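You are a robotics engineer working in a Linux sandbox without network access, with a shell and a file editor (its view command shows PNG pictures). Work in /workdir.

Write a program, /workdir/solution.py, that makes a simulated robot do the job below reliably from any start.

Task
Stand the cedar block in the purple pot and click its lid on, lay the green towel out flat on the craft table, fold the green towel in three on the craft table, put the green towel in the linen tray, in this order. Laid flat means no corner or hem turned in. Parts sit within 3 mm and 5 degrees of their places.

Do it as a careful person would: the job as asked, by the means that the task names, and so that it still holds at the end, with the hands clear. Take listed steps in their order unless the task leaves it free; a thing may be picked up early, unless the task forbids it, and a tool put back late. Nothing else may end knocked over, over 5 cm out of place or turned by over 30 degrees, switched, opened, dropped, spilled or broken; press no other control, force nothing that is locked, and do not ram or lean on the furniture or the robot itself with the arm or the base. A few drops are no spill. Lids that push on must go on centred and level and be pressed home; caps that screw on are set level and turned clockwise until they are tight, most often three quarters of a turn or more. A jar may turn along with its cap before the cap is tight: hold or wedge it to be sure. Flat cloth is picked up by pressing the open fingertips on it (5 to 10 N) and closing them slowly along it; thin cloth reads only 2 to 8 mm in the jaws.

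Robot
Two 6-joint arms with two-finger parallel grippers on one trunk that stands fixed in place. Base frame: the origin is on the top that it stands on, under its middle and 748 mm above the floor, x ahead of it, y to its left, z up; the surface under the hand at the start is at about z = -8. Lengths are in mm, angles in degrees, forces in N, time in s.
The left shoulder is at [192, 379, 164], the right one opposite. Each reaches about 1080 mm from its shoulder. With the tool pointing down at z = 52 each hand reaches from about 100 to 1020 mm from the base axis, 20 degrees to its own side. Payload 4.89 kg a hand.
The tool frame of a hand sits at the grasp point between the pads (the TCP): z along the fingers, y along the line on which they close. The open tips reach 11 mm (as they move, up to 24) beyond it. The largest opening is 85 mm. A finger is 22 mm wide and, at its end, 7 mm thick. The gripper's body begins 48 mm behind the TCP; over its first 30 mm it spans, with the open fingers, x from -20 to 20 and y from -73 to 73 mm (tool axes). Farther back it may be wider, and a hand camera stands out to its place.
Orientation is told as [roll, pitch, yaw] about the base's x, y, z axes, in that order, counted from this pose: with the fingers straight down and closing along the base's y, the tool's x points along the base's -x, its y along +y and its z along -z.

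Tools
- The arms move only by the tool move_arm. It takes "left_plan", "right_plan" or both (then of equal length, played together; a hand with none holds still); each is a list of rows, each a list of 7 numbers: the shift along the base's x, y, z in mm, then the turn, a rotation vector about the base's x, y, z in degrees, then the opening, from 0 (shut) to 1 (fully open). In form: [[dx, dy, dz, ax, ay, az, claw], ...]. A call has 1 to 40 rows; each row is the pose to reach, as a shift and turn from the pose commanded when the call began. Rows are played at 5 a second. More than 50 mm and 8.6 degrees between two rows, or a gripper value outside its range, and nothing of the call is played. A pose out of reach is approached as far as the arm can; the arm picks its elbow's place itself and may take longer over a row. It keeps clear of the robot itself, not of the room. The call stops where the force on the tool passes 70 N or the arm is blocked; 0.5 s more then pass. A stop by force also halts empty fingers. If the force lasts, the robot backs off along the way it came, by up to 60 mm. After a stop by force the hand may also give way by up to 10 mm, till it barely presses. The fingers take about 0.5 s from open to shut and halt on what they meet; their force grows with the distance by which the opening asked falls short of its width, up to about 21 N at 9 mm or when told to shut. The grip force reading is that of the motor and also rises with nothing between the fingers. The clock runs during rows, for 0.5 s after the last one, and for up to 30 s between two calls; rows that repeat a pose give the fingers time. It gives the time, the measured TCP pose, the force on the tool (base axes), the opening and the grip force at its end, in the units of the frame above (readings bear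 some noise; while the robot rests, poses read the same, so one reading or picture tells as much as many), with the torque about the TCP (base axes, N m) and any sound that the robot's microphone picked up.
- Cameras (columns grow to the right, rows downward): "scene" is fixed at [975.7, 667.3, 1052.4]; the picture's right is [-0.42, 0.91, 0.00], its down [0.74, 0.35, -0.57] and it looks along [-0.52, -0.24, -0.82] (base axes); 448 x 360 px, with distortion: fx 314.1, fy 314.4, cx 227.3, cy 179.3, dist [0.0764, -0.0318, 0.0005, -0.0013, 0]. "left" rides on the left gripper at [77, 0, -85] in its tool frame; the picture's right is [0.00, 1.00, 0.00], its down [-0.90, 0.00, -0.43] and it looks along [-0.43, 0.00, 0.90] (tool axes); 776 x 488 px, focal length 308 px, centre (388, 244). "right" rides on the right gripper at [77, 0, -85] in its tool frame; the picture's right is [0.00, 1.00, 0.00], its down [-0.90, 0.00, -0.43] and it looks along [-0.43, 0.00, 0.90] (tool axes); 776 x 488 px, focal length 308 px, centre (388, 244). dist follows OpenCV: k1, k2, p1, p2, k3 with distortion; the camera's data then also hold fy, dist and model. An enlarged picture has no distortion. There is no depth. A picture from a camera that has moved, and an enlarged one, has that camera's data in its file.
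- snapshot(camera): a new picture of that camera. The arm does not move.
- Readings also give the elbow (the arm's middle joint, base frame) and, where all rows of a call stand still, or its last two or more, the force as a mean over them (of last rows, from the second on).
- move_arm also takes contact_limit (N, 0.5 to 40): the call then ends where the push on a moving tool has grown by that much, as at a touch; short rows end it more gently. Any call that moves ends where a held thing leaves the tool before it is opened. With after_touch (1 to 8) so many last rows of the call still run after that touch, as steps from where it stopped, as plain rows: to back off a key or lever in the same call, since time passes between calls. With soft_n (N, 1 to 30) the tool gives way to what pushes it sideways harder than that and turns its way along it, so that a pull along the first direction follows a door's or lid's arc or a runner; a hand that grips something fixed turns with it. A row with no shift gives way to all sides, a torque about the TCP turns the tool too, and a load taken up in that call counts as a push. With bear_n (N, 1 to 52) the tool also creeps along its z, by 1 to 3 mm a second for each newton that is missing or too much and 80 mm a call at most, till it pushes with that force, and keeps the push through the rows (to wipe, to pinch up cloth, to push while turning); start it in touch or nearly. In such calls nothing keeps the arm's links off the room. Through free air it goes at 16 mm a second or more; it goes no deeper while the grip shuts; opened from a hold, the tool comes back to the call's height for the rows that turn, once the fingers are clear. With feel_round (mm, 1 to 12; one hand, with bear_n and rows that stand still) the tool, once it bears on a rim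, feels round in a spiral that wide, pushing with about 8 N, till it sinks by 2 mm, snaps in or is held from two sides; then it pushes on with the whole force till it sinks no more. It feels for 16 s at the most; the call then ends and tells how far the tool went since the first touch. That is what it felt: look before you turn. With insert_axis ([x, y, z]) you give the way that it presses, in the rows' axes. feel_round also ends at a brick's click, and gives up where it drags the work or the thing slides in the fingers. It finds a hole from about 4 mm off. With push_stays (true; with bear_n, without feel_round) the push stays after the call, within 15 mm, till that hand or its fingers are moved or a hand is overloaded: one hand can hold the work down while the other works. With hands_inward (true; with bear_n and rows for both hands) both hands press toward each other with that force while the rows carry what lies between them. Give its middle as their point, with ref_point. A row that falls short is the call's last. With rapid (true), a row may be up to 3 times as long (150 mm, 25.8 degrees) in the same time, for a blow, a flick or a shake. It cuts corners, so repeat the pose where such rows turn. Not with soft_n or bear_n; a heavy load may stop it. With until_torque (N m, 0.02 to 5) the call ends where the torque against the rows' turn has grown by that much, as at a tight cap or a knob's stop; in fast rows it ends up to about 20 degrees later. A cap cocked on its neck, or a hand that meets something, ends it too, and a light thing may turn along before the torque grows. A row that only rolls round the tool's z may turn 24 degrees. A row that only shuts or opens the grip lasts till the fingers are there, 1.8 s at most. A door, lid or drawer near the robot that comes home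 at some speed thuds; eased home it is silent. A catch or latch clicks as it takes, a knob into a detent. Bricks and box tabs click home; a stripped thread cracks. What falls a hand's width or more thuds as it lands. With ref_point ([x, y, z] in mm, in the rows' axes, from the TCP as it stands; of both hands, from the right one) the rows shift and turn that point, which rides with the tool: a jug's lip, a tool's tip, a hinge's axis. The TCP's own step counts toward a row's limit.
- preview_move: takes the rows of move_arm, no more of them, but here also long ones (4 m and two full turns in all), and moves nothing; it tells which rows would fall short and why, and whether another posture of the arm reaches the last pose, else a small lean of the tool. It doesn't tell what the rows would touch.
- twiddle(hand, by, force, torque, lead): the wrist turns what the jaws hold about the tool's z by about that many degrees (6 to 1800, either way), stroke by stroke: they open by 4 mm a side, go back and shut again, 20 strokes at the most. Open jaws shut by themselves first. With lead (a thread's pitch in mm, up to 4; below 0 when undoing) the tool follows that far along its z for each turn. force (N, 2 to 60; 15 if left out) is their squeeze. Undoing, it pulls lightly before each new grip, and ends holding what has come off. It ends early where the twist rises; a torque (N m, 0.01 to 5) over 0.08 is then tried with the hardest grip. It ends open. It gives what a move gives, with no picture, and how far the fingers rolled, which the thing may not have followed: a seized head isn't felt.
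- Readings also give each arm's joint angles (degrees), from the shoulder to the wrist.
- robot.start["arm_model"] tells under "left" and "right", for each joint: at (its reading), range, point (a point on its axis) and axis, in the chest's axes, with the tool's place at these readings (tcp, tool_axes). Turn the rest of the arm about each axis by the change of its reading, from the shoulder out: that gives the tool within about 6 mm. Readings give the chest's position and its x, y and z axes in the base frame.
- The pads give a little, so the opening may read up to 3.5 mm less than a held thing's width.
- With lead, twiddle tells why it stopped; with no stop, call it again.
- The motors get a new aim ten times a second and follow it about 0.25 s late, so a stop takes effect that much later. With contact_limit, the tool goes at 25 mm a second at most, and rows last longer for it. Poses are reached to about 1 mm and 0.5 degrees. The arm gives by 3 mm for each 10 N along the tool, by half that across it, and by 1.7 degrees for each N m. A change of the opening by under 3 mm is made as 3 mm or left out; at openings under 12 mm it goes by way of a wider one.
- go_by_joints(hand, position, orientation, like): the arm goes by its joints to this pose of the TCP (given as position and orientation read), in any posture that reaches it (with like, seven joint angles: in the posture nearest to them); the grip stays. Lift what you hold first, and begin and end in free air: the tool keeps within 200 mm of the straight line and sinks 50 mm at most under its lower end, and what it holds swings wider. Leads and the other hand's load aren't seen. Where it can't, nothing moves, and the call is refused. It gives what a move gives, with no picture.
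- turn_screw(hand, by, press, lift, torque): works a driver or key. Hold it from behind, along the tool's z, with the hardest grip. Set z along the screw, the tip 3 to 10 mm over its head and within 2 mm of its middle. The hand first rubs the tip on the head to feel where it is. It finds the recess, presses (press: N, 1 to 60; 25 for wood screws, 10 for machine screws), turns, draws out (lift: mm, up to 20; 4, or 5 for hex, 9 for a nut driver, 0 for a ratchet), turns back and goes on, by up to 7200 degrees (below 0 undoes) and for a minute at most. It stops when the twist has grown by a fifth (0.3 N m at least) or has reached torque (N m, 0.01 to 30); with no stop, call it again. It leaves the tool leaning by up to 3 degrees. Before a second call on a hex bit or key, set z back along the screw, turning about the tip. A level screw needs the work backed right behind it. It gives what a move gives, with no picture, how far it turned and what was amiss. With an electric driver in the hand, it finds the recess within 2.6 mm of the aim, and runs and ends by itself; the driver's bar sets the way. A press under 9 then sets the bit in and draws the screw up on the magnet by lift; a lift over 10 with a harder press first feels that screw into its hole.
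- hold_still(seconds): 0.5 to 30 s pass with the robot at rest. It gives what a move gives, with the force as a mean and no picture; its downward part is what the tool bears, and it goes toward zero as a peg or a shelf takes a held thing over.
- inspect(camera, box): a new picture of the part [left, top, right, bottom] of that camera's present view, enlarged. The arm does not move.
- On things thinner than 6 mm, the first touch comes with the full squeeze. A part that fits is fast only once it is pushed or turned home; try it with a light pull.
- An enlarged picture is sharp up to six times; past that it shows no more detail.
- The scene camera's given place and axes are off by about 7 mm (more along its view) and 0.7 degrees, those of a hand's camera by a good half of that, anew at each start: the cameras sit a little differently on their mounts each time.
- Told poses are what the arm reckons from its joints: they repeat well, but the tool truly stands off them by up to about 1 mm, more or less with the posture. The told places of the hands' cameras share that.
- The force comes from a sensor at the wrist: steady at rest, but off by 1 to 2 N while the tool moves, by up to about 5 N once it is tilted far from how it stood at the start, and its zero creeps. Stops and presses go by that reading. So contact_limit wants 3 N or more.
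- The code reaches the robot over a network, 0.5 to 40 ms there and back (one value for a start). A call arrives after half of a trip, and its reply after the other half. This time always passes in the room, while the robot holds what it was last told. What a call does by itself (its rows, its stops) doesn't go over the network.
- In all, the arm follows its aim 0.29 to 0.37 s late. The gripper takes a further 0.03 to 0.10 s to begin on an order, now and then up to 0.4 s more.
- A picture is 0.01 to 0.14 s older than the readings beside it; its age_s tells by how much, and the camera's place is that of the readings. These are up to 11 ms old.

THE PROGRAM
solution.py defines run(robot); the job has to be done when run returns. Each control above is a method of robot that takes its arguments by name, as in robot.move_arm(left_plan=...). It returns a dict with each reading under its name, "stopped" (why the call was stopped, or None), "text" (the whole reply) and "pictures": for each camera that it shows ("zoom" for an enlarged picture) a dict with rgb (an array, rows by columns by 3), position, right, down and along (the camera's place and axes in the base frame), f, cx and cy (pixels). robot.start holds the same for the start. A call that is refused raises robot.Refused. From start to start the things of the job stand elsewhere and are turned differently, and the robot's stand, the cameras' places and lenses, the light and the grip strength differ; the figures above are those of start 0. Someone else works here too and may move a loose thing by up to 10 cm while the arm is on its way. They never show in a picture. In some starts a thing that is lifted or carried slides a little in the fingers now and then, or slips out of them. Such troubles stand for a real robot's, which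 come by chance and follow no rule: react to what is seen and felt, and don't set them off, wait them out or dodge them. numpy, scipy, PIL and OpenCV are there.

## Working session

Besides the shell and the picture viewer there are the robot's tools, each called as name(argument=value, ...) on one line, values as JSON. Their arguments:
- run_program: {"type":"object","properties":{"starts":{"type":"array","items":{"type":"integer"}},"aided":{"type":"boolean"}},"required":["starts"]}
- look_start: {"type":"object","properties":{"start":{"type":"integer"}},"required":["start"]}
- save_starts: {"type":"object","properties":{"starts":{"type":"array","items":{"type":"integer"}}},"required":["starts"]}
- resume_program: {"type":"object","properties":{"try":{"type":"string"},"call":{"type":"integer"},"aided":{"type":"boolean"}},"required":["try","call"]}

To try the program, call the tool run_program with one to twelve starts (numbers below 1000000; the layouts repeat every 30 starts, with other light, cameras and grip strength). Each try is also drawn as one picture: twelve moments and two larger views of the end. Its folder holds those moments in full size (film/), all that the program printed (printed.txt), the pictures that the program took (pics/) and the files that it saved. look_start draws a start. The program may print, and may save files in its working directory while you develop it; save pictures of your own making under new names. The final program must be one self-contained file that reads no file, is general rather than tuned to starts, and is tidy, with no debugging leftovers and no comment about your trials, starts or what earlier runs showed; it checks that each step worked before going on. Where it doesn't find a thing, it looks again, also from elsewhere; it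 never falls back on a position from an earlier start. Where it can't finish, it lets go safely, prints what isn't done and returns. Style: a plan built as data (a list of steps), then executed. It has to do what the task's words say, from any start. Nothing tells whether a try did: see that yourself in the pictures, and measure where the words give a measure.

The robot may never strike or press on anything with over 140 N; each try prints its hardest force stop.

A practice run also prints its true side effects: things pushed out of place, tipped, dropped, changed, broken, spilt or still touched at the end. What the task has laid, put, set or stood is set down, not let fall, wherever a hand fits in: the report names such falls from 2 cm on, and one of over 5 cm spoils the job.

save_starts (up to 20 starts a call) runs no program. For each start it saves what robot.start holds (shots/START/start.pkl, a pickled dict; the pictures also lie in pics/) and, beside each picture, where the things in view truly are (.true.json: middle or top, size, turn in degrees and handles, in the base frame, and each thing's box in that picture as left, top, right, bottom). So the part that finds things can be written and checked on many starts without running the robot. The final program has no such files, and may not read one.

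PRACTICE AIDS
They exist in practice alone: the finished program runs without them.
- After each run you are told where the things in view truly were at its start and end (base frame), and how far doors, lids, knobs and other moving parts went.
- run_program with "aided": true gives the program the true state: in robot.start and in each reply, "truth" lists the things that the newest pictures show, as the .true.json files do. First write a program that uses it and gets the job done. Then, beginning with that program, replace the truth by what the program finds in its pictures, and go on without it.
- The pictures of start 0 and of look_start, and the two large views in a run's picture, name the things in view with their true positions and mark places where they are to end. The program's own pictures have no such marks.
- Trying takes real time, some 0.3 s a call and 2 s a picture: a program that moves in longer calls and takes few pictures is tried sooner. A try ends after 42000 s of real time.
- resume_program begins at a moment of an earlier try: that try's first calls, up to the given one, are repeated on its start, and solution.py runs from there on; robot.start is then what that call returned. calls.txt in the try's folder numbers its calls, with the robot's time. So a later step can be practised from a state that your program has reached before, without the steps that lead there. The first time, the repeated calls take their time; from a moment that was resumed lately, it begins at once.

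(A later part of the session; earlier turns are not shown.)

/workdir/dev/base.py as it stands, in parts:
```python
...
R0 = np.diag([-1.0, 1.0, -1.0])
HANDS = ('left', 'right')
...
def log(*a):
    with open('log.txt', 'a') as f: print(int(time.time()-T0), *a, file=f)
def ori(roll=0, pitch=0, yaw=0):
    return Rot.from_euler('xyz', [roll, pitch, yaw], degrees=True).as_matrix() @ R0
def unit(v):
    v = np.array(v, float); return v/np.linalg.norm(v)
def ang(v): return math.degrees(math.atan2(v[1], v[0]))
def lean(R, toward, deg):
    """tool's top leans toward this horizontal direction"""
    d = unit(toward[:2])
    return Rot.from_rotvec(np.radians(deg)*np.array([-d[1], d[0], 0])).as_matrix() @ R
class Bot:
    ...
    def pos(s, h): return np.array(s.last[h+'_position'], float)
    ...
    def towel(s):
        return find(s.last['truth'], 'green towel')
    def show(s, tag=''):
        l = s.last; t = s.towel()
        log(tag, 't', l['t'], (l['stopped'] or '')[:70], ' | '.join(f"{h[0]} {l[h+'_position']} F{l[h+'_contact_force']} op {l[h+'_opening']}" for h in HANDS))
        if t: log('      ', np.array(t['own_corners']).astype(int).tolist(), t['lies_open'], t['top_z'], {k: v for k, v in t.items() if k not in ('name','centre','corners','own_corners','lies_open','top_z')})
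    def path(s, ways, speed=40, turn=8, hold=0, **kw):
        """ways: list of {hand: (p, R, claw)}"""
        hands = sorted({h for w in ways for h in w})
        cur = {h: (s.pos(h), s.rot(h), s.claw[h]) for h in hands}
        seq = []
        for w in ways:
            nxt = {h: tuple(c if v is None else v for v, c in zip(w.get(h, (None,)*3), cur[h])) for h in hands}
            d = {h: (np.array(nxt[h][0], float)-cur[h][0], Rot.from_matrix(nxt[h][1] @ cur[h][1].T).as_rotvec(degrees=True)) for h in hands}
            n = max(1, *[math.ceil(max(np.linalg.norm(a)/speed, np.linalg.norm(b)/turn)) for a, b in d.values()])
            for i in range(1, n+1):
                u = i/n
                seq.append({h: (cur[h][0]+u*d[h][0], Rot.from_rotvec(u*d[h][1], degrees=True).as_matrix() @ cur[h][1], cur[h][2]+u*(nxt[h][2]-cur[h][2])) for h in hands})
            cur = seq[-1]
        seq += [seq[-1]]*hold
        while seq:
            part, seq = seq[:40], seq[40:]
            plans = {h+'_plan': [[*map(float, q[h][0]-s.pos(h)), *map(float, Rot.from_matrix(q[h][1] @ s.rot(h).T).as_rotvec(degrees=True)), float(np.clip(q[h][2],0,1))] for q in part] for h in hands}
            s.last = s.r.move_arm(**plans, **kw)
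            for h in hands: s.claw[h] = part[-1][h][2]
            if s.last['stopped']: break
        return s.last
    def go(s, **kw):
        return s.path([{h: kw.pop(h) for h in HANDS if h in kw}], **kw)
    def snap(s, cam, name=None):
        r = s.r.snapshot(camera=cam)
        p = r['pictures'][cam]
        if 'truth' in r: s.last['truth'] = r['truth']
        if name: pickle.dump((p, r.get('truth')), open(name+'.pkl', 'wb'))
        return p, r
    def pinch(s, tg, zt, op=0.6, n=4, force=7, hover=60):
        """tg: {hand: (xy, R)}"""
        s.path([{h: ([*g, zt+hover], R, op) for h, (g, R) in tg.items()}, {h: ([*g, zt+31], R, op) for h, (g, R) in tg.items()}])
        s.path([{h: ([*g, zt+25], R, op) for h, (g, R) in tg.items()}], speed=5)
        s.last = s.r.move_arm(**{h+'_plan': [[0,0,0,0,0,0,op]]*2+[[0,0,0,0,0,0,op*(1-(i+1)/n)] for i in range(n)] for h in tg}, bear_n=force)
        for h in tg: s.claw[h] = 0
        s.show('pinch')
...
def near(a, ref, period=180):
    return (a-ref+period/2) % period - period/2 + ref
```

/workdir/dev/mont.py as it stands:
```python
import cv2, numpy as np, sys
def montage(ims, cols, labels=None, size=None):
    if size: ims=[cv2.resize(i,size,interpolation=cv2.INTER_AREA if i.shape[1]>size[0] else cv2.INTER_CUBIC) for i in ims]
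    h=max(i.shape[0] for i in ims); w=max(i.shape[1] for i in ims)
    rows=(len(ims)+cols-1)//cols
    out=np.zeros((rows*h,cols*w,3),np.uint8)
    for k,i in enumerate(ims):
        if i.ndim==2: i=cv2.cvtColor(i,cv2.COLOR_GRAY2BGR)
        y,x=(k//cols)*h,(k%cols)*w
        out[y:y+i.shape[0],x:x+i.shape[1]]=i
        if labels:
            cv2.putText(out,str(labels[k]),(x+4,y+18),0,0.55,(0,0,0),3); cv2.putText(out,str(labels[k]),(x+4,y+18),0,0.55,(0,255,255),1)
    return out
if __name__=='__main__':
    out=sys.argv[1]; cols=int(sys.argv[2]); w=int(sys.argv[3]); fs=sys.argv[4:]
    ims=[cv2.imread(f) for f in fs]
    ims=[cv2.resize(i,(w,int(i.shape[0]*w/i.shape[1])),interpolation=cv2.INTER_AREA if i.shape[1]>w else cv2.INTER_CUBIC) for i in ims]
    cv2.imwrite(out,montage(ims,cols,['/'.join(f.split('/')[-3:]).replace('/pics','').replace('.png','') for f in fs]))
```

```bash
cd /workdir; cat runs/006_start8/log.txt; grep -A1 -E "pinch|taut|end" runs/006_start{7,15,27}/log.txt -h;  python3 dev/mont.py view/a.png 5 400 $(for s in 8 7 15 27; do ls runs/006_start$s/pics/*.png | tail -n +4 | head -5; done)
```

```text
35 pinch t 13.4  l [537.7, 148.2, 26.1] F[-2.5, 0.8, 7.6] op 6.0 | r [449.8, -300.1, 300.0] F[-0.5, -0.1, -0.4] op 85.2
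35        [[302, 38, 1], [322, -43, 1], [438, -90, 24], [540, 144, 22]] 0.35 72.0 {}
66 hang t 20.6  l [258.7, -86.9, 618.1] F[0.0, 0.5, -0.8] op 4.4 | r [449.8, -300.1, 299.9] F[-0.5, 0.1, -0.5] op 85.2
66        [[347, -12, 157], [200, -129, 48], [234, -135, 343], [262, -92, 614]] 0.12 614.0 {}
89 line t 26.5  l [635.6, 124.2, 200.5] F[-0.4, -0.4, 0.1] op 4.4 | r [449.8, -300.0, 299.9] F[-0.3, -0.1, -0.4] op 85.2
89        [[411, 48, 1], [227, -107, 1], [616, 58, 1], [638, 120, 196]] 0.38 196.0 {}
136 pinch t 37.5  l [636.4, 124.3, 200.3] F[-0.1, 0.1, -0.1] op 4.4 | r [246.5, -96.6, 26.2] F[1.6, 1.3, 6.9] op 4.4
136        [[389, 42, 1], [246, -98, 8], [617, 58, 1], [639, 119, 196]] 0.37 196.0 {}
158 both t 41.5  l [519.5, 212.9, 330.1] F[-0.2, -0.8, -0.3] op 2.8 | r [519.0, -207.6, 326.7] F[-0.4, 0.6, -0.5] op 4.0
158        [[417, -154, 141], [521, -208, 308], [603, 139, 58], [526, 213, 325]] 0.35 336.0 {}
177 taut t 44.8 stopped in row 14 (right hand): the force on the tool changed by as mu l [520.0, 266.1, 329.6] F[0.6, -2.4, -0.3] op 2.8 | r [519.8, -260.7, 329.3] F[0.1, 2.4, -0.4] op 4.4
177        [[459, -156, 154], [522, -261, 311], [568, 124, 85], [527, 266, 325]] 0.3 339.0 {}
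213 laid t 51.1  l [399.8, 263.2, 60.8] F[0.3, -2.1, 0.1] op 2.8 | r [400.5, -257.9, 60.5] F[0.5, 2.0, 0.2] op 4.4
213        [[440, -162, 15], [403, -259, 42], [620, 130, 1], [406, 263, 56]] 0.58 70.0 {}
233 end t 56.8  l [399.6, 263.5, 60.5] F[-0.1, -0.5, 0.0] op 2.8 | r [480.3, -106.9, 350.0] F[-0.7, 0.0, 0.0] op 85.2
233        [[435, -151, 7], [429, -264, 6], [622, 143, 1], [406, 264, 56]] 0.64 56.0 {}
26 pinch t 8.6  l [479.5, 190.4, 24.2] F[0.9, -0.8, 8.8] op 5.1 | r [450.3, -299.7, 299.8] F[0.3, -0.7, -0.2] op 85.3
26        [[333, 5, -4], [376, -70, -4], [378, -26, 53], [484, 189, 6]] 0.27 62.0 {}
--
131 pinch t 36.2  l [635.6, 117.7, 200.2] F[-0.6, -0.5, 0.3] op 3.5 | r [322.7, -168.6, 20.8] F[1.0, -1.0, 7.7] op 6.8
131        [[368, 15, -4], [328, -177, 8], [591, 80, -4], [639, 114, 182]] 0.41 195.0 {}
--
161 taut t 43.0 stopped in row 13 (right hand): the force on the tool changed by as mu l [520.8, 259.7, 330.1] F[0.0, -1.9, -0.1] op 3.2 | r [518.7, -266.8, 329.0] F[0.8, 1.8, -0.5] op 5.7
161        [[524, -137, 80], [528, -269, 316], [523, 87, 118], [525, 260, 312]] 0.19 337.0 {}
--
208 end t 55.1  l [400.6, 256.4, 60.4] F[0.4, 0.0, 0.3] op 3.2 | r [480.6, -114.3, 349.5] F[-0.2, -0.3, -0.1] op 85.3
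208        [[616, -120, 2], [358, -261, -4], [578, 108, -4], [405, 257, 43]] 0.59 55.0 {}
--
52 pinch t 13.4  l [464.7, 214.6, 20.9] F[-1.1, -1.8, 7.5] op 6.3 | r [450.1, -300.6, 299.4] F[-0.9, 0.2, -0.2] op 85.3
52        [[354, -20, -4], [419, -78, -4], [451, -23, -1], [466, 214, 18]] 0.32 61.0 {}
--
166 pinch t 41.4  l [635.4, 134.4, 200.2] F[-0.6, -1.8, 0.4] op 2.3 | r [229.9, -111.4, 20.4] F[0.2, 1.5, 7.4] op 6.7
166        [[409, 31, -4], [234, -121, -4], [574, 133, -4], [635, 135, 196]] 0.38 196.0 {}
--
200 taut t 49.4 stopped in row 14 (right hand): the force on the tool changed by as mu l [520.8, 291.0, 330.1] F[0.3, -3.3, 0.4] op 2.7 | r [518.8, -265.9, 329.0] F[0.2, 2.6, -0.4] op 6.3
200        [[451, -132, 123], [531, -270, 300], [549, 121, 101], [520, 291, 326]] 0.31 326.0 {}
--
247 end t 61.1  l [399.6, 287.9, 60.2] F[0.7, 0.0, 1.3] op 2.3 | r [480.6, -96.8, 349.6] F[-0.5, -0.6, -0.7] op 84.8
247        [[503, -120, 0], [397, -246, 2], [620, 143, -4], [399, 288, 57]] 0.64 57.0 {}
--
43 pinch t 14.1  l [454.7, 110.5, 21.8] F[-0.5, -1.7, 6.4] op 5.1 | r [449.8, -299.7, 299.7] F[-0.2, 0.2, -0.8] op 85.1
43        [[315, -104, -2], [373, -166, -2], [495, -146, 16], [453, 113, 10]] 0.35 70.0 {}
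--
134 pinch t 37.2  l [635.1, 60.7, 200.0] F[-0.4, -0.3, 0.0] op 5.1 | r [257.6, -168.0, 23.6] F[1.5, 2.3, 10.0] op 6.1
134        [[416, -68, -2], [257, -169, 1], [640, 2, -2], [633, 63, 188]] 0.43 202.0 {}
--
169 taut t 45.0 stopped in row 15 (right hand): the force on the tool changed by as mu l [520.0, 212.2, 330.0] F[-0.2, -2.2, 0.3] op 4.0 | r [519.3, -336.8, 329.8] F[-0.3, 1.8, -0.2] op 5.1
169        [[479, -178, 98], [521, -338, 307], [566, 50, 104], [518, 213, 318]] 0.25 332.0 {}
--
227 end t 57.9  l [400.3, 210.0, 60.1] F[0.0, 0.1, 0.7] op 3.5 | r [480.1, -171.0, 349.8] F[0.1, -0.5, -0.2] op 85.1
227        [[550, -166, -1], [357, -294, 7], [605, 65, -2], [398, 211, 48]] 0.6 62.0 {}
```

View /workdir/view/a.png

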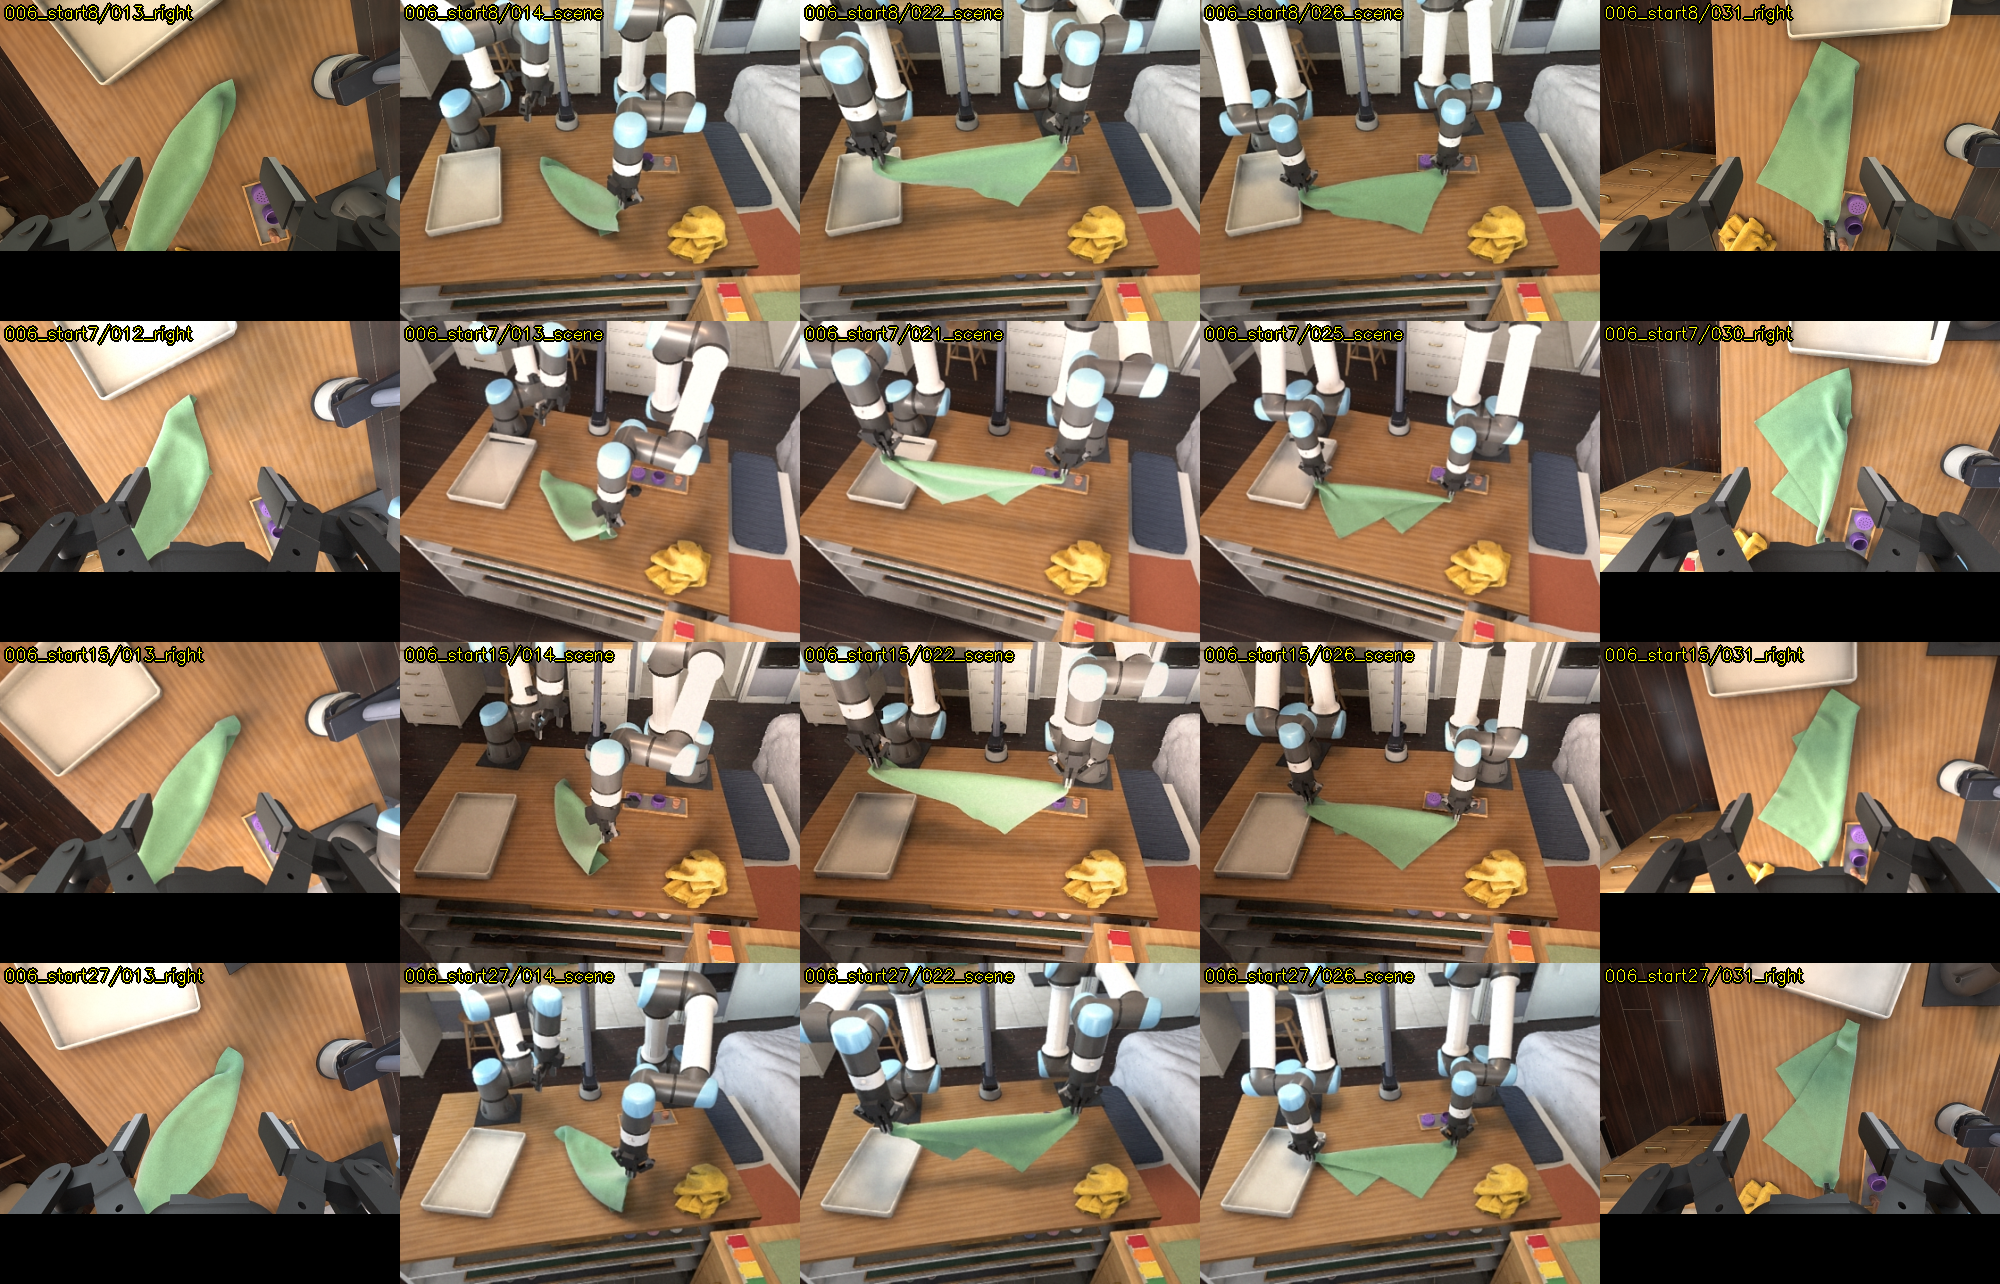

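```bash
cd /workdir; cat > dev/p4.py <<'EOF'
def run(robot):
    b = Bot(robot); zt = -1; y0 = -45
    b.snap('right')
    oc = np.array(b.towel()['own_corners']); p = oc[2]
    e = unit((b.pos('left')-p)[:2]); d = np.array([[.707,-.707],[.707,.707]]) @ e
    yaw = near(ang(d)+90, -45)
    b.go(left=(b.pos('left')+[10,-5,0], None, None))
    b.pinch({'right': (p[:2]+15*d, ori(0, 0, yaw))}, zt, op=0.6)
    rot = near(90-ang(e), 0, 360); log('yaw', yaw, rot)
    b.path([{'right': (b.pos('right')+[0,0,150], None, None), 'left': (b.pos('left')+[30,-30,120], None, None)},
      {'left': ([540, y0+110, 540], ori(0,-20,0), None), 'right': ([540, y0-110, 540], ori(0,-20,0)@R0.T@ori(0,0,yaw+rot), None)}], speed=25); b.show('up'); b.snap('scene')
    b.go(left=([540, y0+170, 540], None, None), right=([540, y0-170, 540], None, None), speed=5, contact_limit=3); b.show('taut'); b.snap('scene')
    l, r = b.pos('left')[1]-4, b.pos('right')[1]+4
    def w(x, z): return {'left': ([x, l, z], None, None), 'right': ([x, r, z], None, None)}
    b.path([w(700, 530)], speed=20); b.show('far'); b.snap('scene')
    b.path([w(690, 480), w(290, 90), w(190, 35)], speed=20); b.show('laid'); b.snap('scene')
    b.go(left=(None,None,0.5), right=(None,None,0.5))
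    b.path([w(170, 60), w(170, 150)], speed=20); b.show('free')
    b.go(left=([400, 400, 300], ori(), 1), right=([430, y0, 350], ori(0, 10, 90), 1)); b.snap('right', 'flat'); b.show('end')
EOF
cat dev/base.py dev/p4.py > solution.py
```

```text
(no output)
```

resume_program(try="006_start8", call=22, aided=true)

```text
start 8: the program ran to its end; ended at 92 s after 17 calls; force stops 0; side effects: none; picture: runs/007_start8/film.png
truly, at the start (base frame, mm): moth guard pot middle [301.0, 300.0, 18.0], turned 160.0 degrees; cedar block middle [331.0, 378.0, 20.0], turned -101.0 degrees; vented lid middle [300.0, 216.0, 16.0], turned -101.0 degrees; green towel middle [379.0, 53.0, 21.0], its own corners [[302.0, 38.0, 1.0], [323.0, -43.0, 1.0], [424.0, -93.0, 27.0], [554.0, 159.0, 14.0]], 34% lying open; craft table top [330.0, -20.0, -1.0], turned -96.0 degrees; linen top [335.0, -395.0, 5.0], turned -86.0 degrees; little grey board middle [316.0, 300.0, 4.0], turned -101.0 degrees; linen tray middle [335.0, -395.0, 16.0], turned -86.0 degrees; small yellow t-shirt middle [664.0, 385.0, 30.0], its own corners (two of the hem, then the upper outer ends) [[585.0, 389.0, 0.0], [657.0, 389.0, 0.0], [702.0, 282.0, 0.0], [618.0, 467.0, 0.0]], the middle of its top edge [745.0, 353.0, 4.0], 21% lying open; sock organiser middle [543.0, -44.0, -112.0], turned -96.0 degrees; beige project tray middle [543.0, -44.0, -128.0], turned -96.0 degrees
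truly, at the end (base frame, mm): moth guard pot middle [301.0, 300.0, 18.0], turned 160.0 degrees; cedar block middle [331.0, 378.0, 20.0], turned -101.0 degrees; vented lid middle [300.0, 216.0, 16.0], turned -101.0 degrees; green towel middle [413.0, -41.0, 2.0], its own corners [[641.0, 119.0, 1.0], [664.0, -179.0, 1.0], [230.0, -189.0, 18.0], [240.0, 91.0, 26.0]], 92% lying open; craft table top [330.0, -20.0, -1.0], turned -96.0 degrees; linen top [335.0, -395.0, 5.0], turned -86.0 degrees; little grey board middle [316.0, 300.0, 4.0], turned -101.0 degrees; linen tray middle [335.0, -395.0, 16.0], turned -86.0 degrees; sock organiser middle [543.0, -44.0, -112.0], turned -96.0 degrees; beige project tray middle [543.0, -44.0, -128.0], turned -96.0 degrees
truly, parts that move: bead organiser red lid turns from 0 (shut) to 110 (open) degrees: -0 at the start, -0 to -0 on the way, -0 at the end; bead organiser orange lid turns from 0 (shut) to 110 (open) degrees: -0 at the start, -0 to -0 on the way, -0 at the end; bead organiser yellow lid turns from 0 (shut) to 110 (open) degrees: -0 at the start, -0 to -0 on the way, -0 at the end
```

```bash
cd /workdir; d=$(ls -d runs/* | tail -1); cat $d/log.txt; python3 dev/mont.py view/a.png 3 500 $(ls $d/pics/*.png | tail -n 5)
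```

```text
253 pinch t 71.1  l [409.5, 258.6, 60.0] F[-0.9, -0.1, 0.2] op 2.8 | r [608.5, 138.9, 25.9] F[-1.1, 1.2, 8.0] op 4.4
253        [[435, -151, 6], [429, -264, 6], [609, 139, 2], [416, 259, 56]] 0.66 56.0 {}
253 yaw -73.44956766832351 -61.55043233167649
274 up t 76.8  l [539.9, 64.7, 540.3] F[0.6, -0.1, -0.4] op 2.8 | r [539.3, -155.5, 536.6] F[-0.2, 0.3, -0.6] op 4.0
274        [[572, 69, 68], [583, -184, 60], [548, -156, 514], [548, 65, 538]] 0.17 538.0 {}
281 taut t 78.5 stopped in row 6 (left hand): the force on the tool changed by as much l [540.1, 82.2, 539.9] F[0.3, -1.9, -0.6] op 2.8 | r [540.1, -172.3, 537.7] F[0.1, 2.4, -0.4] op 4.0
281        [[517, 85, 61], [540, -202, 56], [549, -172, 515], [548, 82, 538]] 0.12 538.0 {}
291 far t 81.0  l [700.3, 78.8, 530.5] F[0.6, -0.3, -0.9] op 2.8 | r [699.8, -168.9, 530.2] F[-0.7, 1.0, -0.3] op 4.0
291        [[699, 84, 52], [687, -207, 49], [709, -169, 507], [709, 79, 528]] 0.11 528.0 {}
324 laid t 88.9  l [206.2, 78.2, 44.3] F[1.1, -0.4, -0.1] op 2.8 | r [216.2, -169.7, 48.3] F[-0.1, 0.6, 0.3] op 4.0
324        [[641, 119, 1], [664, -179, 1], [225, -170, 26], [214, 79, 43]] 0.89 43.0 {}
331 free t 90.8  l [194.9, 77.7, 49.6] F[0.5, -0.1, 0.0] op 42.8 | r [209.9, -171.4, 50.4] F[0.2, 0.5, 0.1] op 43.2
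331        [[641, 119, 1], [664, -179, 1], [230, -189, 18], [240, 91, 26]] 0.92 26.0 {}
332 end t 92.2  l [206.4, 96.7, 64.0] F[0.3, 0.6, -0.5] op 46.0 | r [211.9, -171.5, 51.5] F[-0.5, 0.3, 0.2] op 46.0
332        [[641, 119, 1], [664, -179, 1], [230, -189, 18], [240, 91, 26]] 0.92 26.0 {}
```

View /workdir/view/a.png

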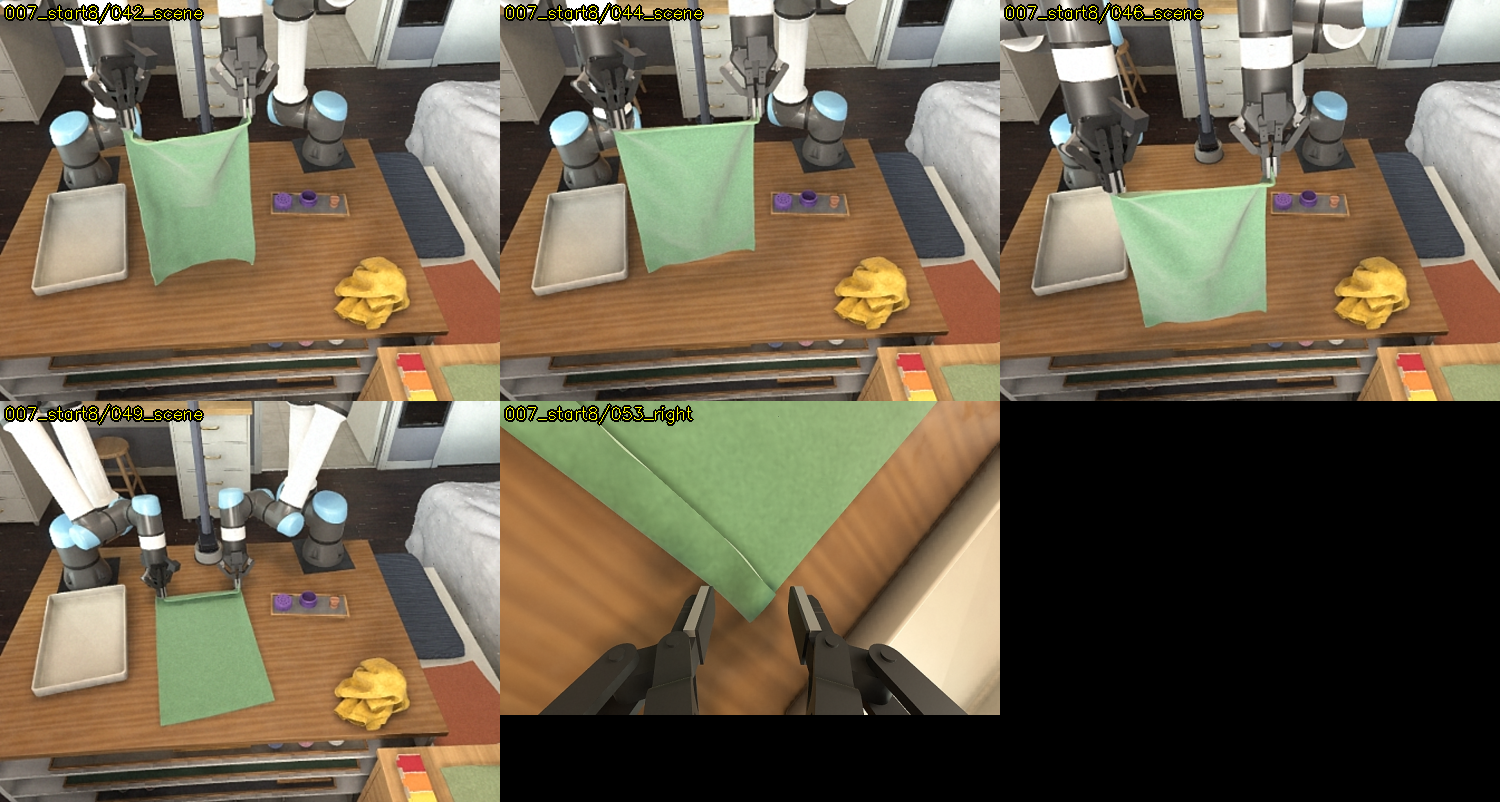

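```bash
cd /workdir; python3 - <<'EOF'
s=open('dev/base.py').read()
s=s.replace("""            if s.last['stopped']: break""","""            extra = [l for l in s.last['text'].split('\\n') if not l.startswith(('left_', 'right_', 't:', 'chest', 'left joints', 'right joints'))]
            if extra: log('   TEXT', extra)
            if s.last['stopped']: break""")
open('dev/base.py','w').write(s)
EOF
cat > dev/p5.py <<'EOF'
def run(robot):
    b = Bot(robot); zt = -1; y0 = -45
    b.path([{h: (b.pos(h)+[10,0,40], None, None) for h in HANDS}, {h: (b.pos(h)+[120,0,100], ori(), None) for h in HANDS}]); b.show('away')
    for h, y in (('left', 60), ('left', 140), ('right', -60), ('right', -140)):
        for z in (30, 520):
            for yaw in (0, 90, -90):
                res = []
                for x in (220, 190, 160, 130):
                    r = robot.preview_move(**{h+'_plan': [[*map(float, np.array([300, y, z])-b.pos(h)), 0, 0, yaw, 0.5], [*map(float, np.array([x, y, z])-b.pos(h)), 0, 0, yaw, 0.5]]})
                    res.append(r['text'])
                log(h, y, z, yaw, [t[:150] for t in res])
    b.snap('scene')
    oc = np.array(b.towel()['own_corners'])[:, :2]; L, R = oc[0], oc[1]
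    e = unit(L-R); n = np.array([e[1], -e[0]]); yaw = ang(n)
    b.pinch({'left': (L-13*n-12*e, ori(0,0,yaw)), 'right': (R-13*n+12*e, ori(0,0,yaw))}, zt, op=0.6)
    b.snap('left')
    b.path([{h: (b.pos(h)+[-30,0,100], None, None) for h in HANDS}], speed=25); b.show('lift'); b.snap('left')
    W = 132
    def w(x, z, p=0): return {'left': ([x, y0+W, z], ori(0,p,0), None), 'right': ([x, y0-W, z], ori(0,p,0), None)}
    b.path([w(300, 545), w(220, 545)], speed=25); b.show('near'); b.snap('scene')
    b.path([w(230, 490), w(600, 100, 20), w(690, 32, 20)], speed=20); b.show('laid'); b.snap('scene')
    b.go(left=(None,None,0.5), right=(None,None,0.5))
    b.path([w(690, 60, 20), w(660, 150)], speed=20); b.show('free')
    b.go(left=([400, 400, 300], ori(), 1), right=([450, y0+40, 350], ori(0, 10, 90), 1)); b.snap('right', 'flat'); b.show('end')
EOF
cat dev/base.py dev/p5.py > solution.py; tail -3 runs/007_start8/calls.txt
```

```text
37 90.8 s move_arm
38 92.2 s move_arm
39 92.3 s snapshot
```

resume_program(try="007_start8", call=38, aided=true)

```text
start 8: the program ran to its end; ended at 132 s after 112 calls; force stops 0; side effects: none; picture: runs/008_start8/film.png
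truly, at the start (base frame, mm): moth guard pot middle [301.0, 300.0, 18.0], turned 160.0 degrees; cedar block middle [331.0, 378.0, 20.0], turned -101.0 degrees; vented lid middle [300.0, 216.0, 16.0], turned -101.0 degrees; green towel middle [379.0, 53.0, 21.0], its own corners [[302.0, 38.0, 1.0], [323.0, -43.0, 1.0], [424.0, -93.0, 27.0], [554.0, 159.0, 14.0]], 34% lying open; craft table top [330.0, -20.0, -1.0], turned -96.0 degrees; linen top [335.0, -395.0, 5.0], turned -86.0 degrees; little grey board middle [316.0, 300.0, 4.0], turned -101.0 degrees; linen tray middle [335.0, -395.0, 16.0], turned -86.0 degrees; small yellow t-shirt middle [664.0, 385.0, 30.0], its own corners (two of the hem, then the upper outer ends) [[585.0, 389.0, 0.0], [657.0, 389.0, 0.0], [702.0, 282.0, 0.0], [618.0, 467.0, 0.0]], the middle of its top edge [745.0, 353.0, 4.0], 21% lying open; sock organiser middle [543.0, -44.0, -112.0], turned -96.0 degrees; beige project tray middle [543.0, -44.0, -128.0], turned -96.0 degrees
truly, at the end (base frame, mm): moth guard pot middle [301.0, 300.0, 18.0], turned 160.0 degrees; cedar block middle [331.0, 378.0, 20.0], turned -101.0 degrees; vented lid middle [300.0, 216.0, 16.0], turned -101.0 degrees; green towel middle [450.0, -44.0, 2.0], its own corners [[694.0, 100.0, 1.0], [690.0, -191.0, 1.0], [203.0, -186.0, 6.0], [209.0, 108.0, 1.0]], 100% lying open; craft table top [330.0, -20.0, -1.0], turned -96.0 degrees; linen top [335.0, -395.0, 5.0], turned -86.0 degrees; little grey board middle [316.0, 300.0, 4.0], turned -101.0 degrees; small yellow t-shirt middle [664.0, 385.0, 30.0], its own corners (two of the hem, then the upper outer ends) [[585.0, 389.0, 0.0], [657.0, 389.0, 0.0], [702.0, 282.0, 0.0], [618.0, 467.0, 0.0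]], the middle of its top edge [745.0, 353.0, 4.0], 21% lying open
truly, parts that move: bead organiser red lid turns from 0 (shut) to 110 (open) degrees: -0 at the start, -0 to -0 on the way, -0 at the end; bead organiser orange lid turns from 0 (shut) to 110 (open) degrees: -0 at the start, -0 to -0 on the way, -0 at the end; bead organiser yellow lid turns from 0 (shut) to 110 (open) degrees: -0 at the start, -0 to -0 on the way, -0 at the end
```

```bash
cd /workdir; d=$(ls -d runs/* | tail -1); cat $d/log.txt | cut -c1-330 | awk 'NR<12 || NR>24'; python3 dev/mont.py view/a.png 3 500 $(ls $d/pics/*.png | tail -n 6)
```

```text
143 away t 96.7  l [326.6, 97.2, 163.8] F[-0.5, 0.8, -0.6] op 46.0 | r [331.9, -171.5, 151.4] F[0.3, -0.1, 0.2] op 46.0
143        [[641, 119, 1], [664, -179, 1], [230, -189, 18], [240, 91, 26]] 0.92 26.0 {}
143 left 60 30 0 ['every row is in reach', 'every row is in reach', 'every row is in reach', 'every row is in reach']
143 left 60 30 90 ['every row is in reach', 'every row is in reach', 'every row is in reach', 'every row is in reach']
144 left 60 30 -90 ['every row is in reach', 'every row is in reach', 'every row is in reach', 'every row is in reach']
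144 left 60 520 0 ['every row is in reach', 'every row is in reach', 'every row is in reach', 'every row is in reach']
144 left 60 520 90 ['every row is in reach', 'every row is in reach', 'every row is in reach', 'every row is in reach']
145 left 60 520 -90 ['every row is in reach', 'every row is in reach', 'every row is in reach', 'every row is in reach']
145 left 140 30 0 ['every row is in reach', 'every row is in reach', 'every row is in reach', 'every row is in reach']
145 left 140 30 90 ['every row is in reach', 'every row is in reach', 'every row is in reach', 'every row is in reach']
146 left 140 30 -90 ['every row is in reach', 'every row is in reach', 'every row is in reach', 'every row is in reach']
150 right -140 520 90 ['every row is in reach', 'every row is in reach', 'every row is in reach', 'every row is in reach']
150 right -140 520 -90 ['every row is in reach', 'every row is in reach', 'every row is in reach', 'every row is in reach']
178 pinch t 110.3  l [629.1, 105.7, 26.3] F[0.1, 0.1, 7.8] op 5.2 | r [650.1, -167.9, 25.6] F[-1.3, 1.6, 6.9] op 3.2
178        [[641, 110, 0], [651, -168, 1], [233, -190, 14], [240, 91, 26]] 0.91 26.0 {}
185 lift t 112.0  l [597.9, 105.5, 122.8] F[0.4, -0.9, -0.4] op 2.4 | r [619.3, -168.5, 122.7] F[-0.3, 1.2, -0.7] op 3.2
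185        [[607, 108, 87], [620, -169, 98], [232, -190, 14], [240, 91, 26]] 0.84 111.0 {}
208 near t 117.9  l [220.4, 87.4, 545.0] F[0.2, -0.8, -0.6] op 2.4 | r [219.9, -177.0, 544.0] F[0.1, -0.2, 0.2] op 3.2
208        [[231, 90, 511], [221, -178, 519], [148, -179, 64], [156, 112, 70]] 0.17 533.0 {}
240 laid t 125.7  l [690.4, 86.9, 31.5] F[-0.6, 0.3, 0.2] op 2.4 | r [690.5, -176.7, 32.2] F[0.6, -0.4, 0.5] op 3.2
240        [[676, 101, 1], [683, -178, 9], [203, -186, 6], [209, 108, 1]] 0.98 24.0 {}
245 free t 128.8  l [659.3, 87.7, 150.0] F[0.0, -0.6, -0.2] op 42.4 | r [660.0, -177.1, 150.6] F[0.7, 0.0, -0.1] op 42.0
245        [[694, 100, 1], [690, -191, 1], [203, -186, 6], [209, 108, 1]] 1.0 14.0 {}
248 end t 132.1  l [400.1, 399.6, 299.7] F[0.8, 0.5, 0.5] op 85.2 | r [449.5, -4.7, 349.6] F[-0.4, -0.4, 0.0] op 85.2
248        [[694, 100, 1], [690, -191, 1], [203, -186, 6], [209, 108, 1]] 1.0 14.0 {}
```

View /workdir/view/a.png

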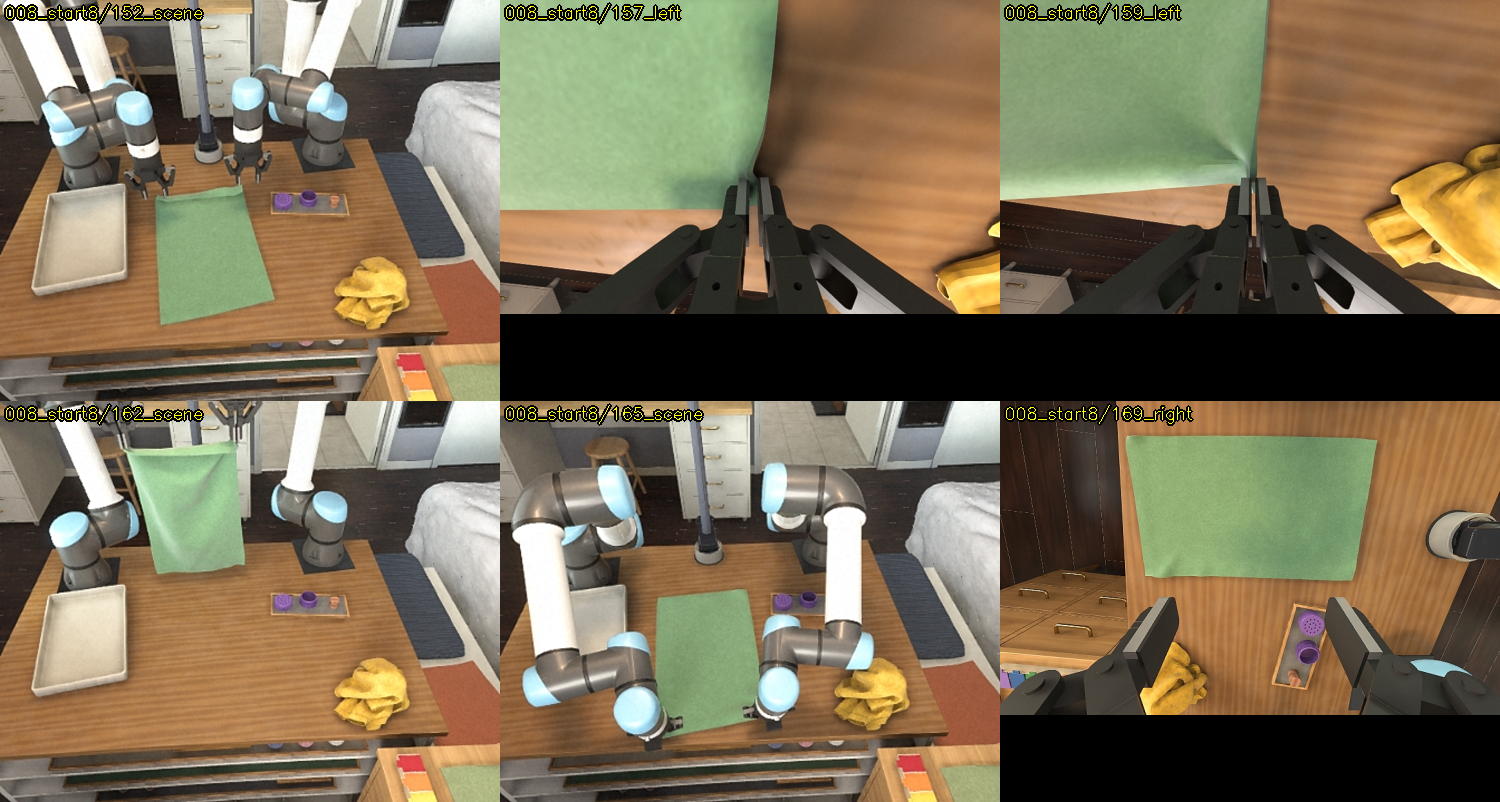

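```bash
cd /workdir; cat >> dev/base.py <<'EOF'
def tcp(tip, R): return np.array(tip, float) - 24*R[:, 2]
def low(R): return 11*abs(R[2, 0])
def pinch2(b, tg, zt, op=0.6, n=4, force=7):
    b.path([{h: (tcp([*g, zt+45], R), R, op) for h, (g, R) in tg.items()}, {h: (tcp([*g, zt+8+low(R)], R), R, op) for h, (g, R) in tg.items()}, {h: (tcp([*g, zt+1+low(R)], R), R, op) for h, (g, R) in tg.items()}])
    b.last = b.r.move_arm(**{h+'_plan': [[0,0,0,0,0,0,op]]*2+[[0,0,0,0,0,0,op*(1-(i+1)/n)] for i in range(n)] for h in tg}, bear_n=force)
    for h in tg: b.claw[h] = 0
    b.show('pinch')
def fold(b, L, R, n, dist, zt, ztop, l0, l1, inx=15, iny=10, h=95):
    e = unit(L-R); yaw = ang(e)-90
    Rt = lambda a: lean(ori(0,0,yaw), n, a)
    g = {'left': L+inx*n-iny*e, 'right': R+inx*n+iny*e}
    pinch2(b, {k: (v, Rt(l0)) for k, v in g.items()}, zt)
    def w(s, z, a, c=None, out=0): return {k: (tcp([*(v+s*n+(out if k=='left' else -out)*e), z+low(Rt(a))], Rt(a)), Rt(a), c) for k, v in g.items()}
    D = dist-2*inx
    ways = []
    for u in np.linspace(0, 1, 13)[1:]:
        ways.append(w(D*(1-math.cos(math.pi*u))/2, zt+h*math.sin(math.pi*u)+u*(ztop+5-zt), l0+(l1-l0)*min(1, u*1.3)))
    b.path(ways[:6], speed=25); b.show('mid'); b.snap('left')
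    b.path(ways[6:], speed=25); b.show('down'); b.snap('left')
    b.path([w(D, ztop+5, l1, 0.4)]); b.show('open')
    b.path([w(D, ztop+15, l1, 0.4, 10), w(D, ztop+90, l1, 0.4, 10), w(D, ztop+130, 0, 0.6, 10)]); b.show('free')
EOF
cat > dev/p6.py <<'EOF'
def run(robot):
    b = Bot(robot); zt = -1; y0 = -45
    b.go(left=([500, 150, 200], ori(), .6), right=([500, -200, 200], ori(), .6)); b.snap('scene')
    oc = np.array(b.towel()['own_corners'])[:, :2]
    n = unit(oc[2]+oc[3]-oc[0]-oc[1])
    fold(b, oc[0], oc[1], n, 318, zt, zt+5, -30, 30)
    robot.inspect(camera='scene', box=[130, 150, 300, 300])
    oc = np.array(b.towel()['own_corners'])[:, :2]
    fold(b, oc[3], oc[2], -n, 318, zt, zt+18, 0, 60)
    robot.inspect(camera='scene', box=[130, 150, 300, 300])
    b.go(left=([400, 400, 300], ori(), 1), right=([450, y0-30, 200], ori(0, 10, 90), 1)); b.snap('right', 'flat'); b.show('end')
    b.go(right=([450, y0-200, 100], ori(0, 0, 0), 1));  b.go(right=([450, y0-220, 60], ori(0, 80, -90), 1)); b.snap('right')
    b.go(right=([450, y0-200, 150], ori(0, 0, 0), 1))
EOF
cat dev/base.py dev/p6.py > solution.py; tail -3 runs/008_start8/calls.txt
```

```text
148 128.8 s move_arm
149 132.1 s move_arm
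150 132.1 s snapshot
```

resume_program(try="008_start8", call=149, aided=true)

```text
start 8: the program ran to its end; ended at 184 s after 26 calls; force stops 0; side effects: none; picture: runs/009_start8/film.png
truly, at the start (base frame, mm): moth guard pot middle [301.0, 300.0, 18.0], turned 160.0 degrees; cedar block middle [331.0, 378.0, 20.0], turned -101.0 degrees; vented lid middle [300.0, 216.0, 16.0], turned -101.0 degrees; green towel middle [379.0, 53.0, 21.0], its own corners [[302.0, 38.0, 1.0], [323.0, -43.0, 1.0], [424.0, -93.0, 27.0], [554.0, 159.0, 14.0]], 34% lying open; craft table top [330.0, -20.0, -1.0], turned -96.0 degrees; linen top [335.0, -395.0, 5.0], turned -86.0 degrees; little grey board middle [316.0, 300.0, 4.0], turned -101.0 degrees; linen tray middle [335.0, -395.0, 16.0], turned -86.0 degrees; small yellow t-shirt middle [664.0, 385.0, 30.0], its own corners (two of the hem, then the upper outer ends) [[585.0, 389.0, 0.0], [657.0, 389.0, 0.0], [702.0, 282.0, 0.0], [618.0, 467.0, 0.0]], the middle of its top edge [745.0, 353.0, 4.0], 21% lying open; sock organiser middle [543.0, -44.0, -112.0], turned -96.0 degrees; beige project tray middle [543.0, -44.0, -128.0], turned -96.0 degrees
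truly, at the end (base frame, mm): moth guard pot middle [301.0, 300.0, 18.0], turned 160.0 degrees; cedar block middle [331.0, 378.0, 20.0], turned -101.0 degrees; vented lid middle [300.0, 216.0, 16.0], turned -101.0 degrees; green towel middle [438.0, -64.0, 10.0], its own corners [[415.0, 92.0, 21.0], [446.0, -192.0, 13.0], [521.0, -212.0, 35.0], [284.0, -69.0, 1.0]], 37% lying open; craft table top [330.0, -20.0, -1.0], turned -96.0 degrees; linen top [335.0, -395.0, 5.0], turned -86.0 degrees; linen tray middle [335.0, -395.0, 16.0], turned -86.0 degrees; little grey board middle [316.0, 300.0, 4.0], turned -101.0 degrees; sock organiser middle [543.0, -44.0, -112.0], turned -96.0 degrees; beige project tray middle [543.0, -44.0, -128.0], turned -96.0 degrees; small yellow t-shirt middle [664.0, 385.0, 30.0], its own corners (two of the hem, then the upper outer ends) [[585.0, 389.0, 0.0], [657.0, 389.0, 0.0], [702.0, 282.0, 0.0], [618.0, 467.0, 0.0]], the middle of its top edge [745.0, 353.0, 4.0], 21% lying open
truly, parts that move: bead organiser red lid turns from 0 (shut) to 110 (open) degrees: -0 at the start, -0 to -0 on the way, -0 at the end; bead organiser orange lid turns from 0 (shut) to 110 (open) degrees: -0 at the start, -0 to -0 on the way, -0 at the end; bead organiser yellow lid turns from 0 (shut) to 110 (open) degrees: -0 at the start, -0 to -0 on the way, -0 at the end
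```

```bash
cd /workdir; d=$(ls -d runs/* | tail -1); cat $d/log.txt | cut -c1-330 ; python3 dev/mont.py view/a.png 4 480 $(ls $d/pics/*.png | tail -n 8); tail -1 $d/calls.txt
```

```text
125 pinch t 141.4  l [688.9, 86.6, 27.0] F[0.4, -8.5, 8.9] op 3.6 | r [686.7, -178.4, 26.1] F[1.1, 6.0, 7.6] op 7.2
125        [[702, 87, 7], [685, -180, 2], [206, -187, 6], [209, 108, 1]] 0.98 14.0 {}
141 mid t 144.5  l [530.4, 92.9, 120.8] F[0.7, -9.8, -0.4] op 3.6 | r [526.3, -178.5, 121.7] F[0.1, 9.8, -0.5] op 6.8
141        [[552, 95, 112], [540, -180, 102], [206, -187, 6], [209, 108, 1]] 0.73 115.0 {}
156 down t 147.4  l [380.3, 93.7, 39.8] F[3.2, -10.4, 9.0] op 3.6 | r [374.8, -176.9, 36.0] F[-0.2, 11.0, 1.4] op 6.8
156        [[404, 96, 40], [394, -179, 23], [206, -187, 6], [209, 108, 1]] 0.64 40.0 {}
166 open t 149.3  l [378.8, 97.5, 32.6] F[1.7, 1.9, 5.0] op 34.4 | r [375.8, -179.1, 35.1] F[-0.8, 0.3, 0.5] op 34.4
166        [[392, 87, 33], [410, -186, 21], [206, -187, 6], [210, 108, 1]] 0.64 33.0 {}
172 free t 151.4  l [390.8, 104.1, 156.8] F[-0.4, -0.4, -0.3] op 50.8 | r [387.0, -187.4, 157.7] F[0.0, -0.4, -0.5] op 51.2
172        [[405, 94, 41], [410, -186, 21], [206, -187, 6], [210, 108, 1]] 0.64 41.0 {}
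202 pinch t 160.7  l [225.0, 96.4, 25.6] F[0.0, -4.8, 7.4] op 1.2 | r [221.9, -174.7, 26.1] F[1.4, 5.2, 7.4] op 4.4
202        [[404, 93, 41], [409, -186, 21], [210, -175, 13], [210, 97, 0]] 0.61 41.0 {}
206    TEXT ['stopped in row 3 (left hand): the held thing left the tool; the commanded pose is now the measured one']
206 mid t 161.7 stopped in row 3 (left hand): the held thing left the tool; the comman l [234.2, 99.2, 51.9] F[-0.1, -0.2, 0.3] op 0.4 | r [230.6, -179.5, 52.1] F[0.5, 0.4, -0.3] op 4.4
206        [[403, 91, 39], [409, -187, 21], [217, -180, 41], [202, 77, 1]] 0.6 41.0 {}
224 down t 166.0  l [533.4, 94.1, 43.3] F[0.7, -0.3, 0.7] op 0.4 | r [529.7, -181.1, 43.5] F[1.4, -1.5, 1.5] op 4.4
224        [[415, 92, 20], [447, -191, 12], [513, -181, 48], [284, -69, 1]] 0.36 48.0 {}
229 open t 167.4  l [534.1, 93.0, 43.3] F[0.7, -0.4, 0.9] op 34.4 | r [529.7, -181.1, 43.6] F[1.5, -1.6, 1.2] op 34.4
229        [[415, 92, 21], [446, -191, 13], [504, -189, 53], [284, -69, 1]] 0.37 53.0 {}
234 free t 170.9  l [512.6, 104.6, 171.4] F[0.3, 0.6, -0.3] op 52.4 | r [509.3, -191.5, 171.5] F[0.1, 0.0, -0.1] op 51.6
234        [[415, 92, 21], [446, -192, 13], [521, -212, 35], [284, -69, 1]] 0.37 35.0 {}
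237 end t 174.0  l [399.7, 400.2, 300.5] F[-0.2, 0.0, -0.3] op 84.8 | r [450.1, -74.8, 199.0] F[-0.3, 0.1, 0.5] op 85.2
237        [[415, 92, 21], [446, -192, 13], [521, -212, 35], [284, -69, 1]] 0.37 35.0 {}
175 184.4 s move_arm
```

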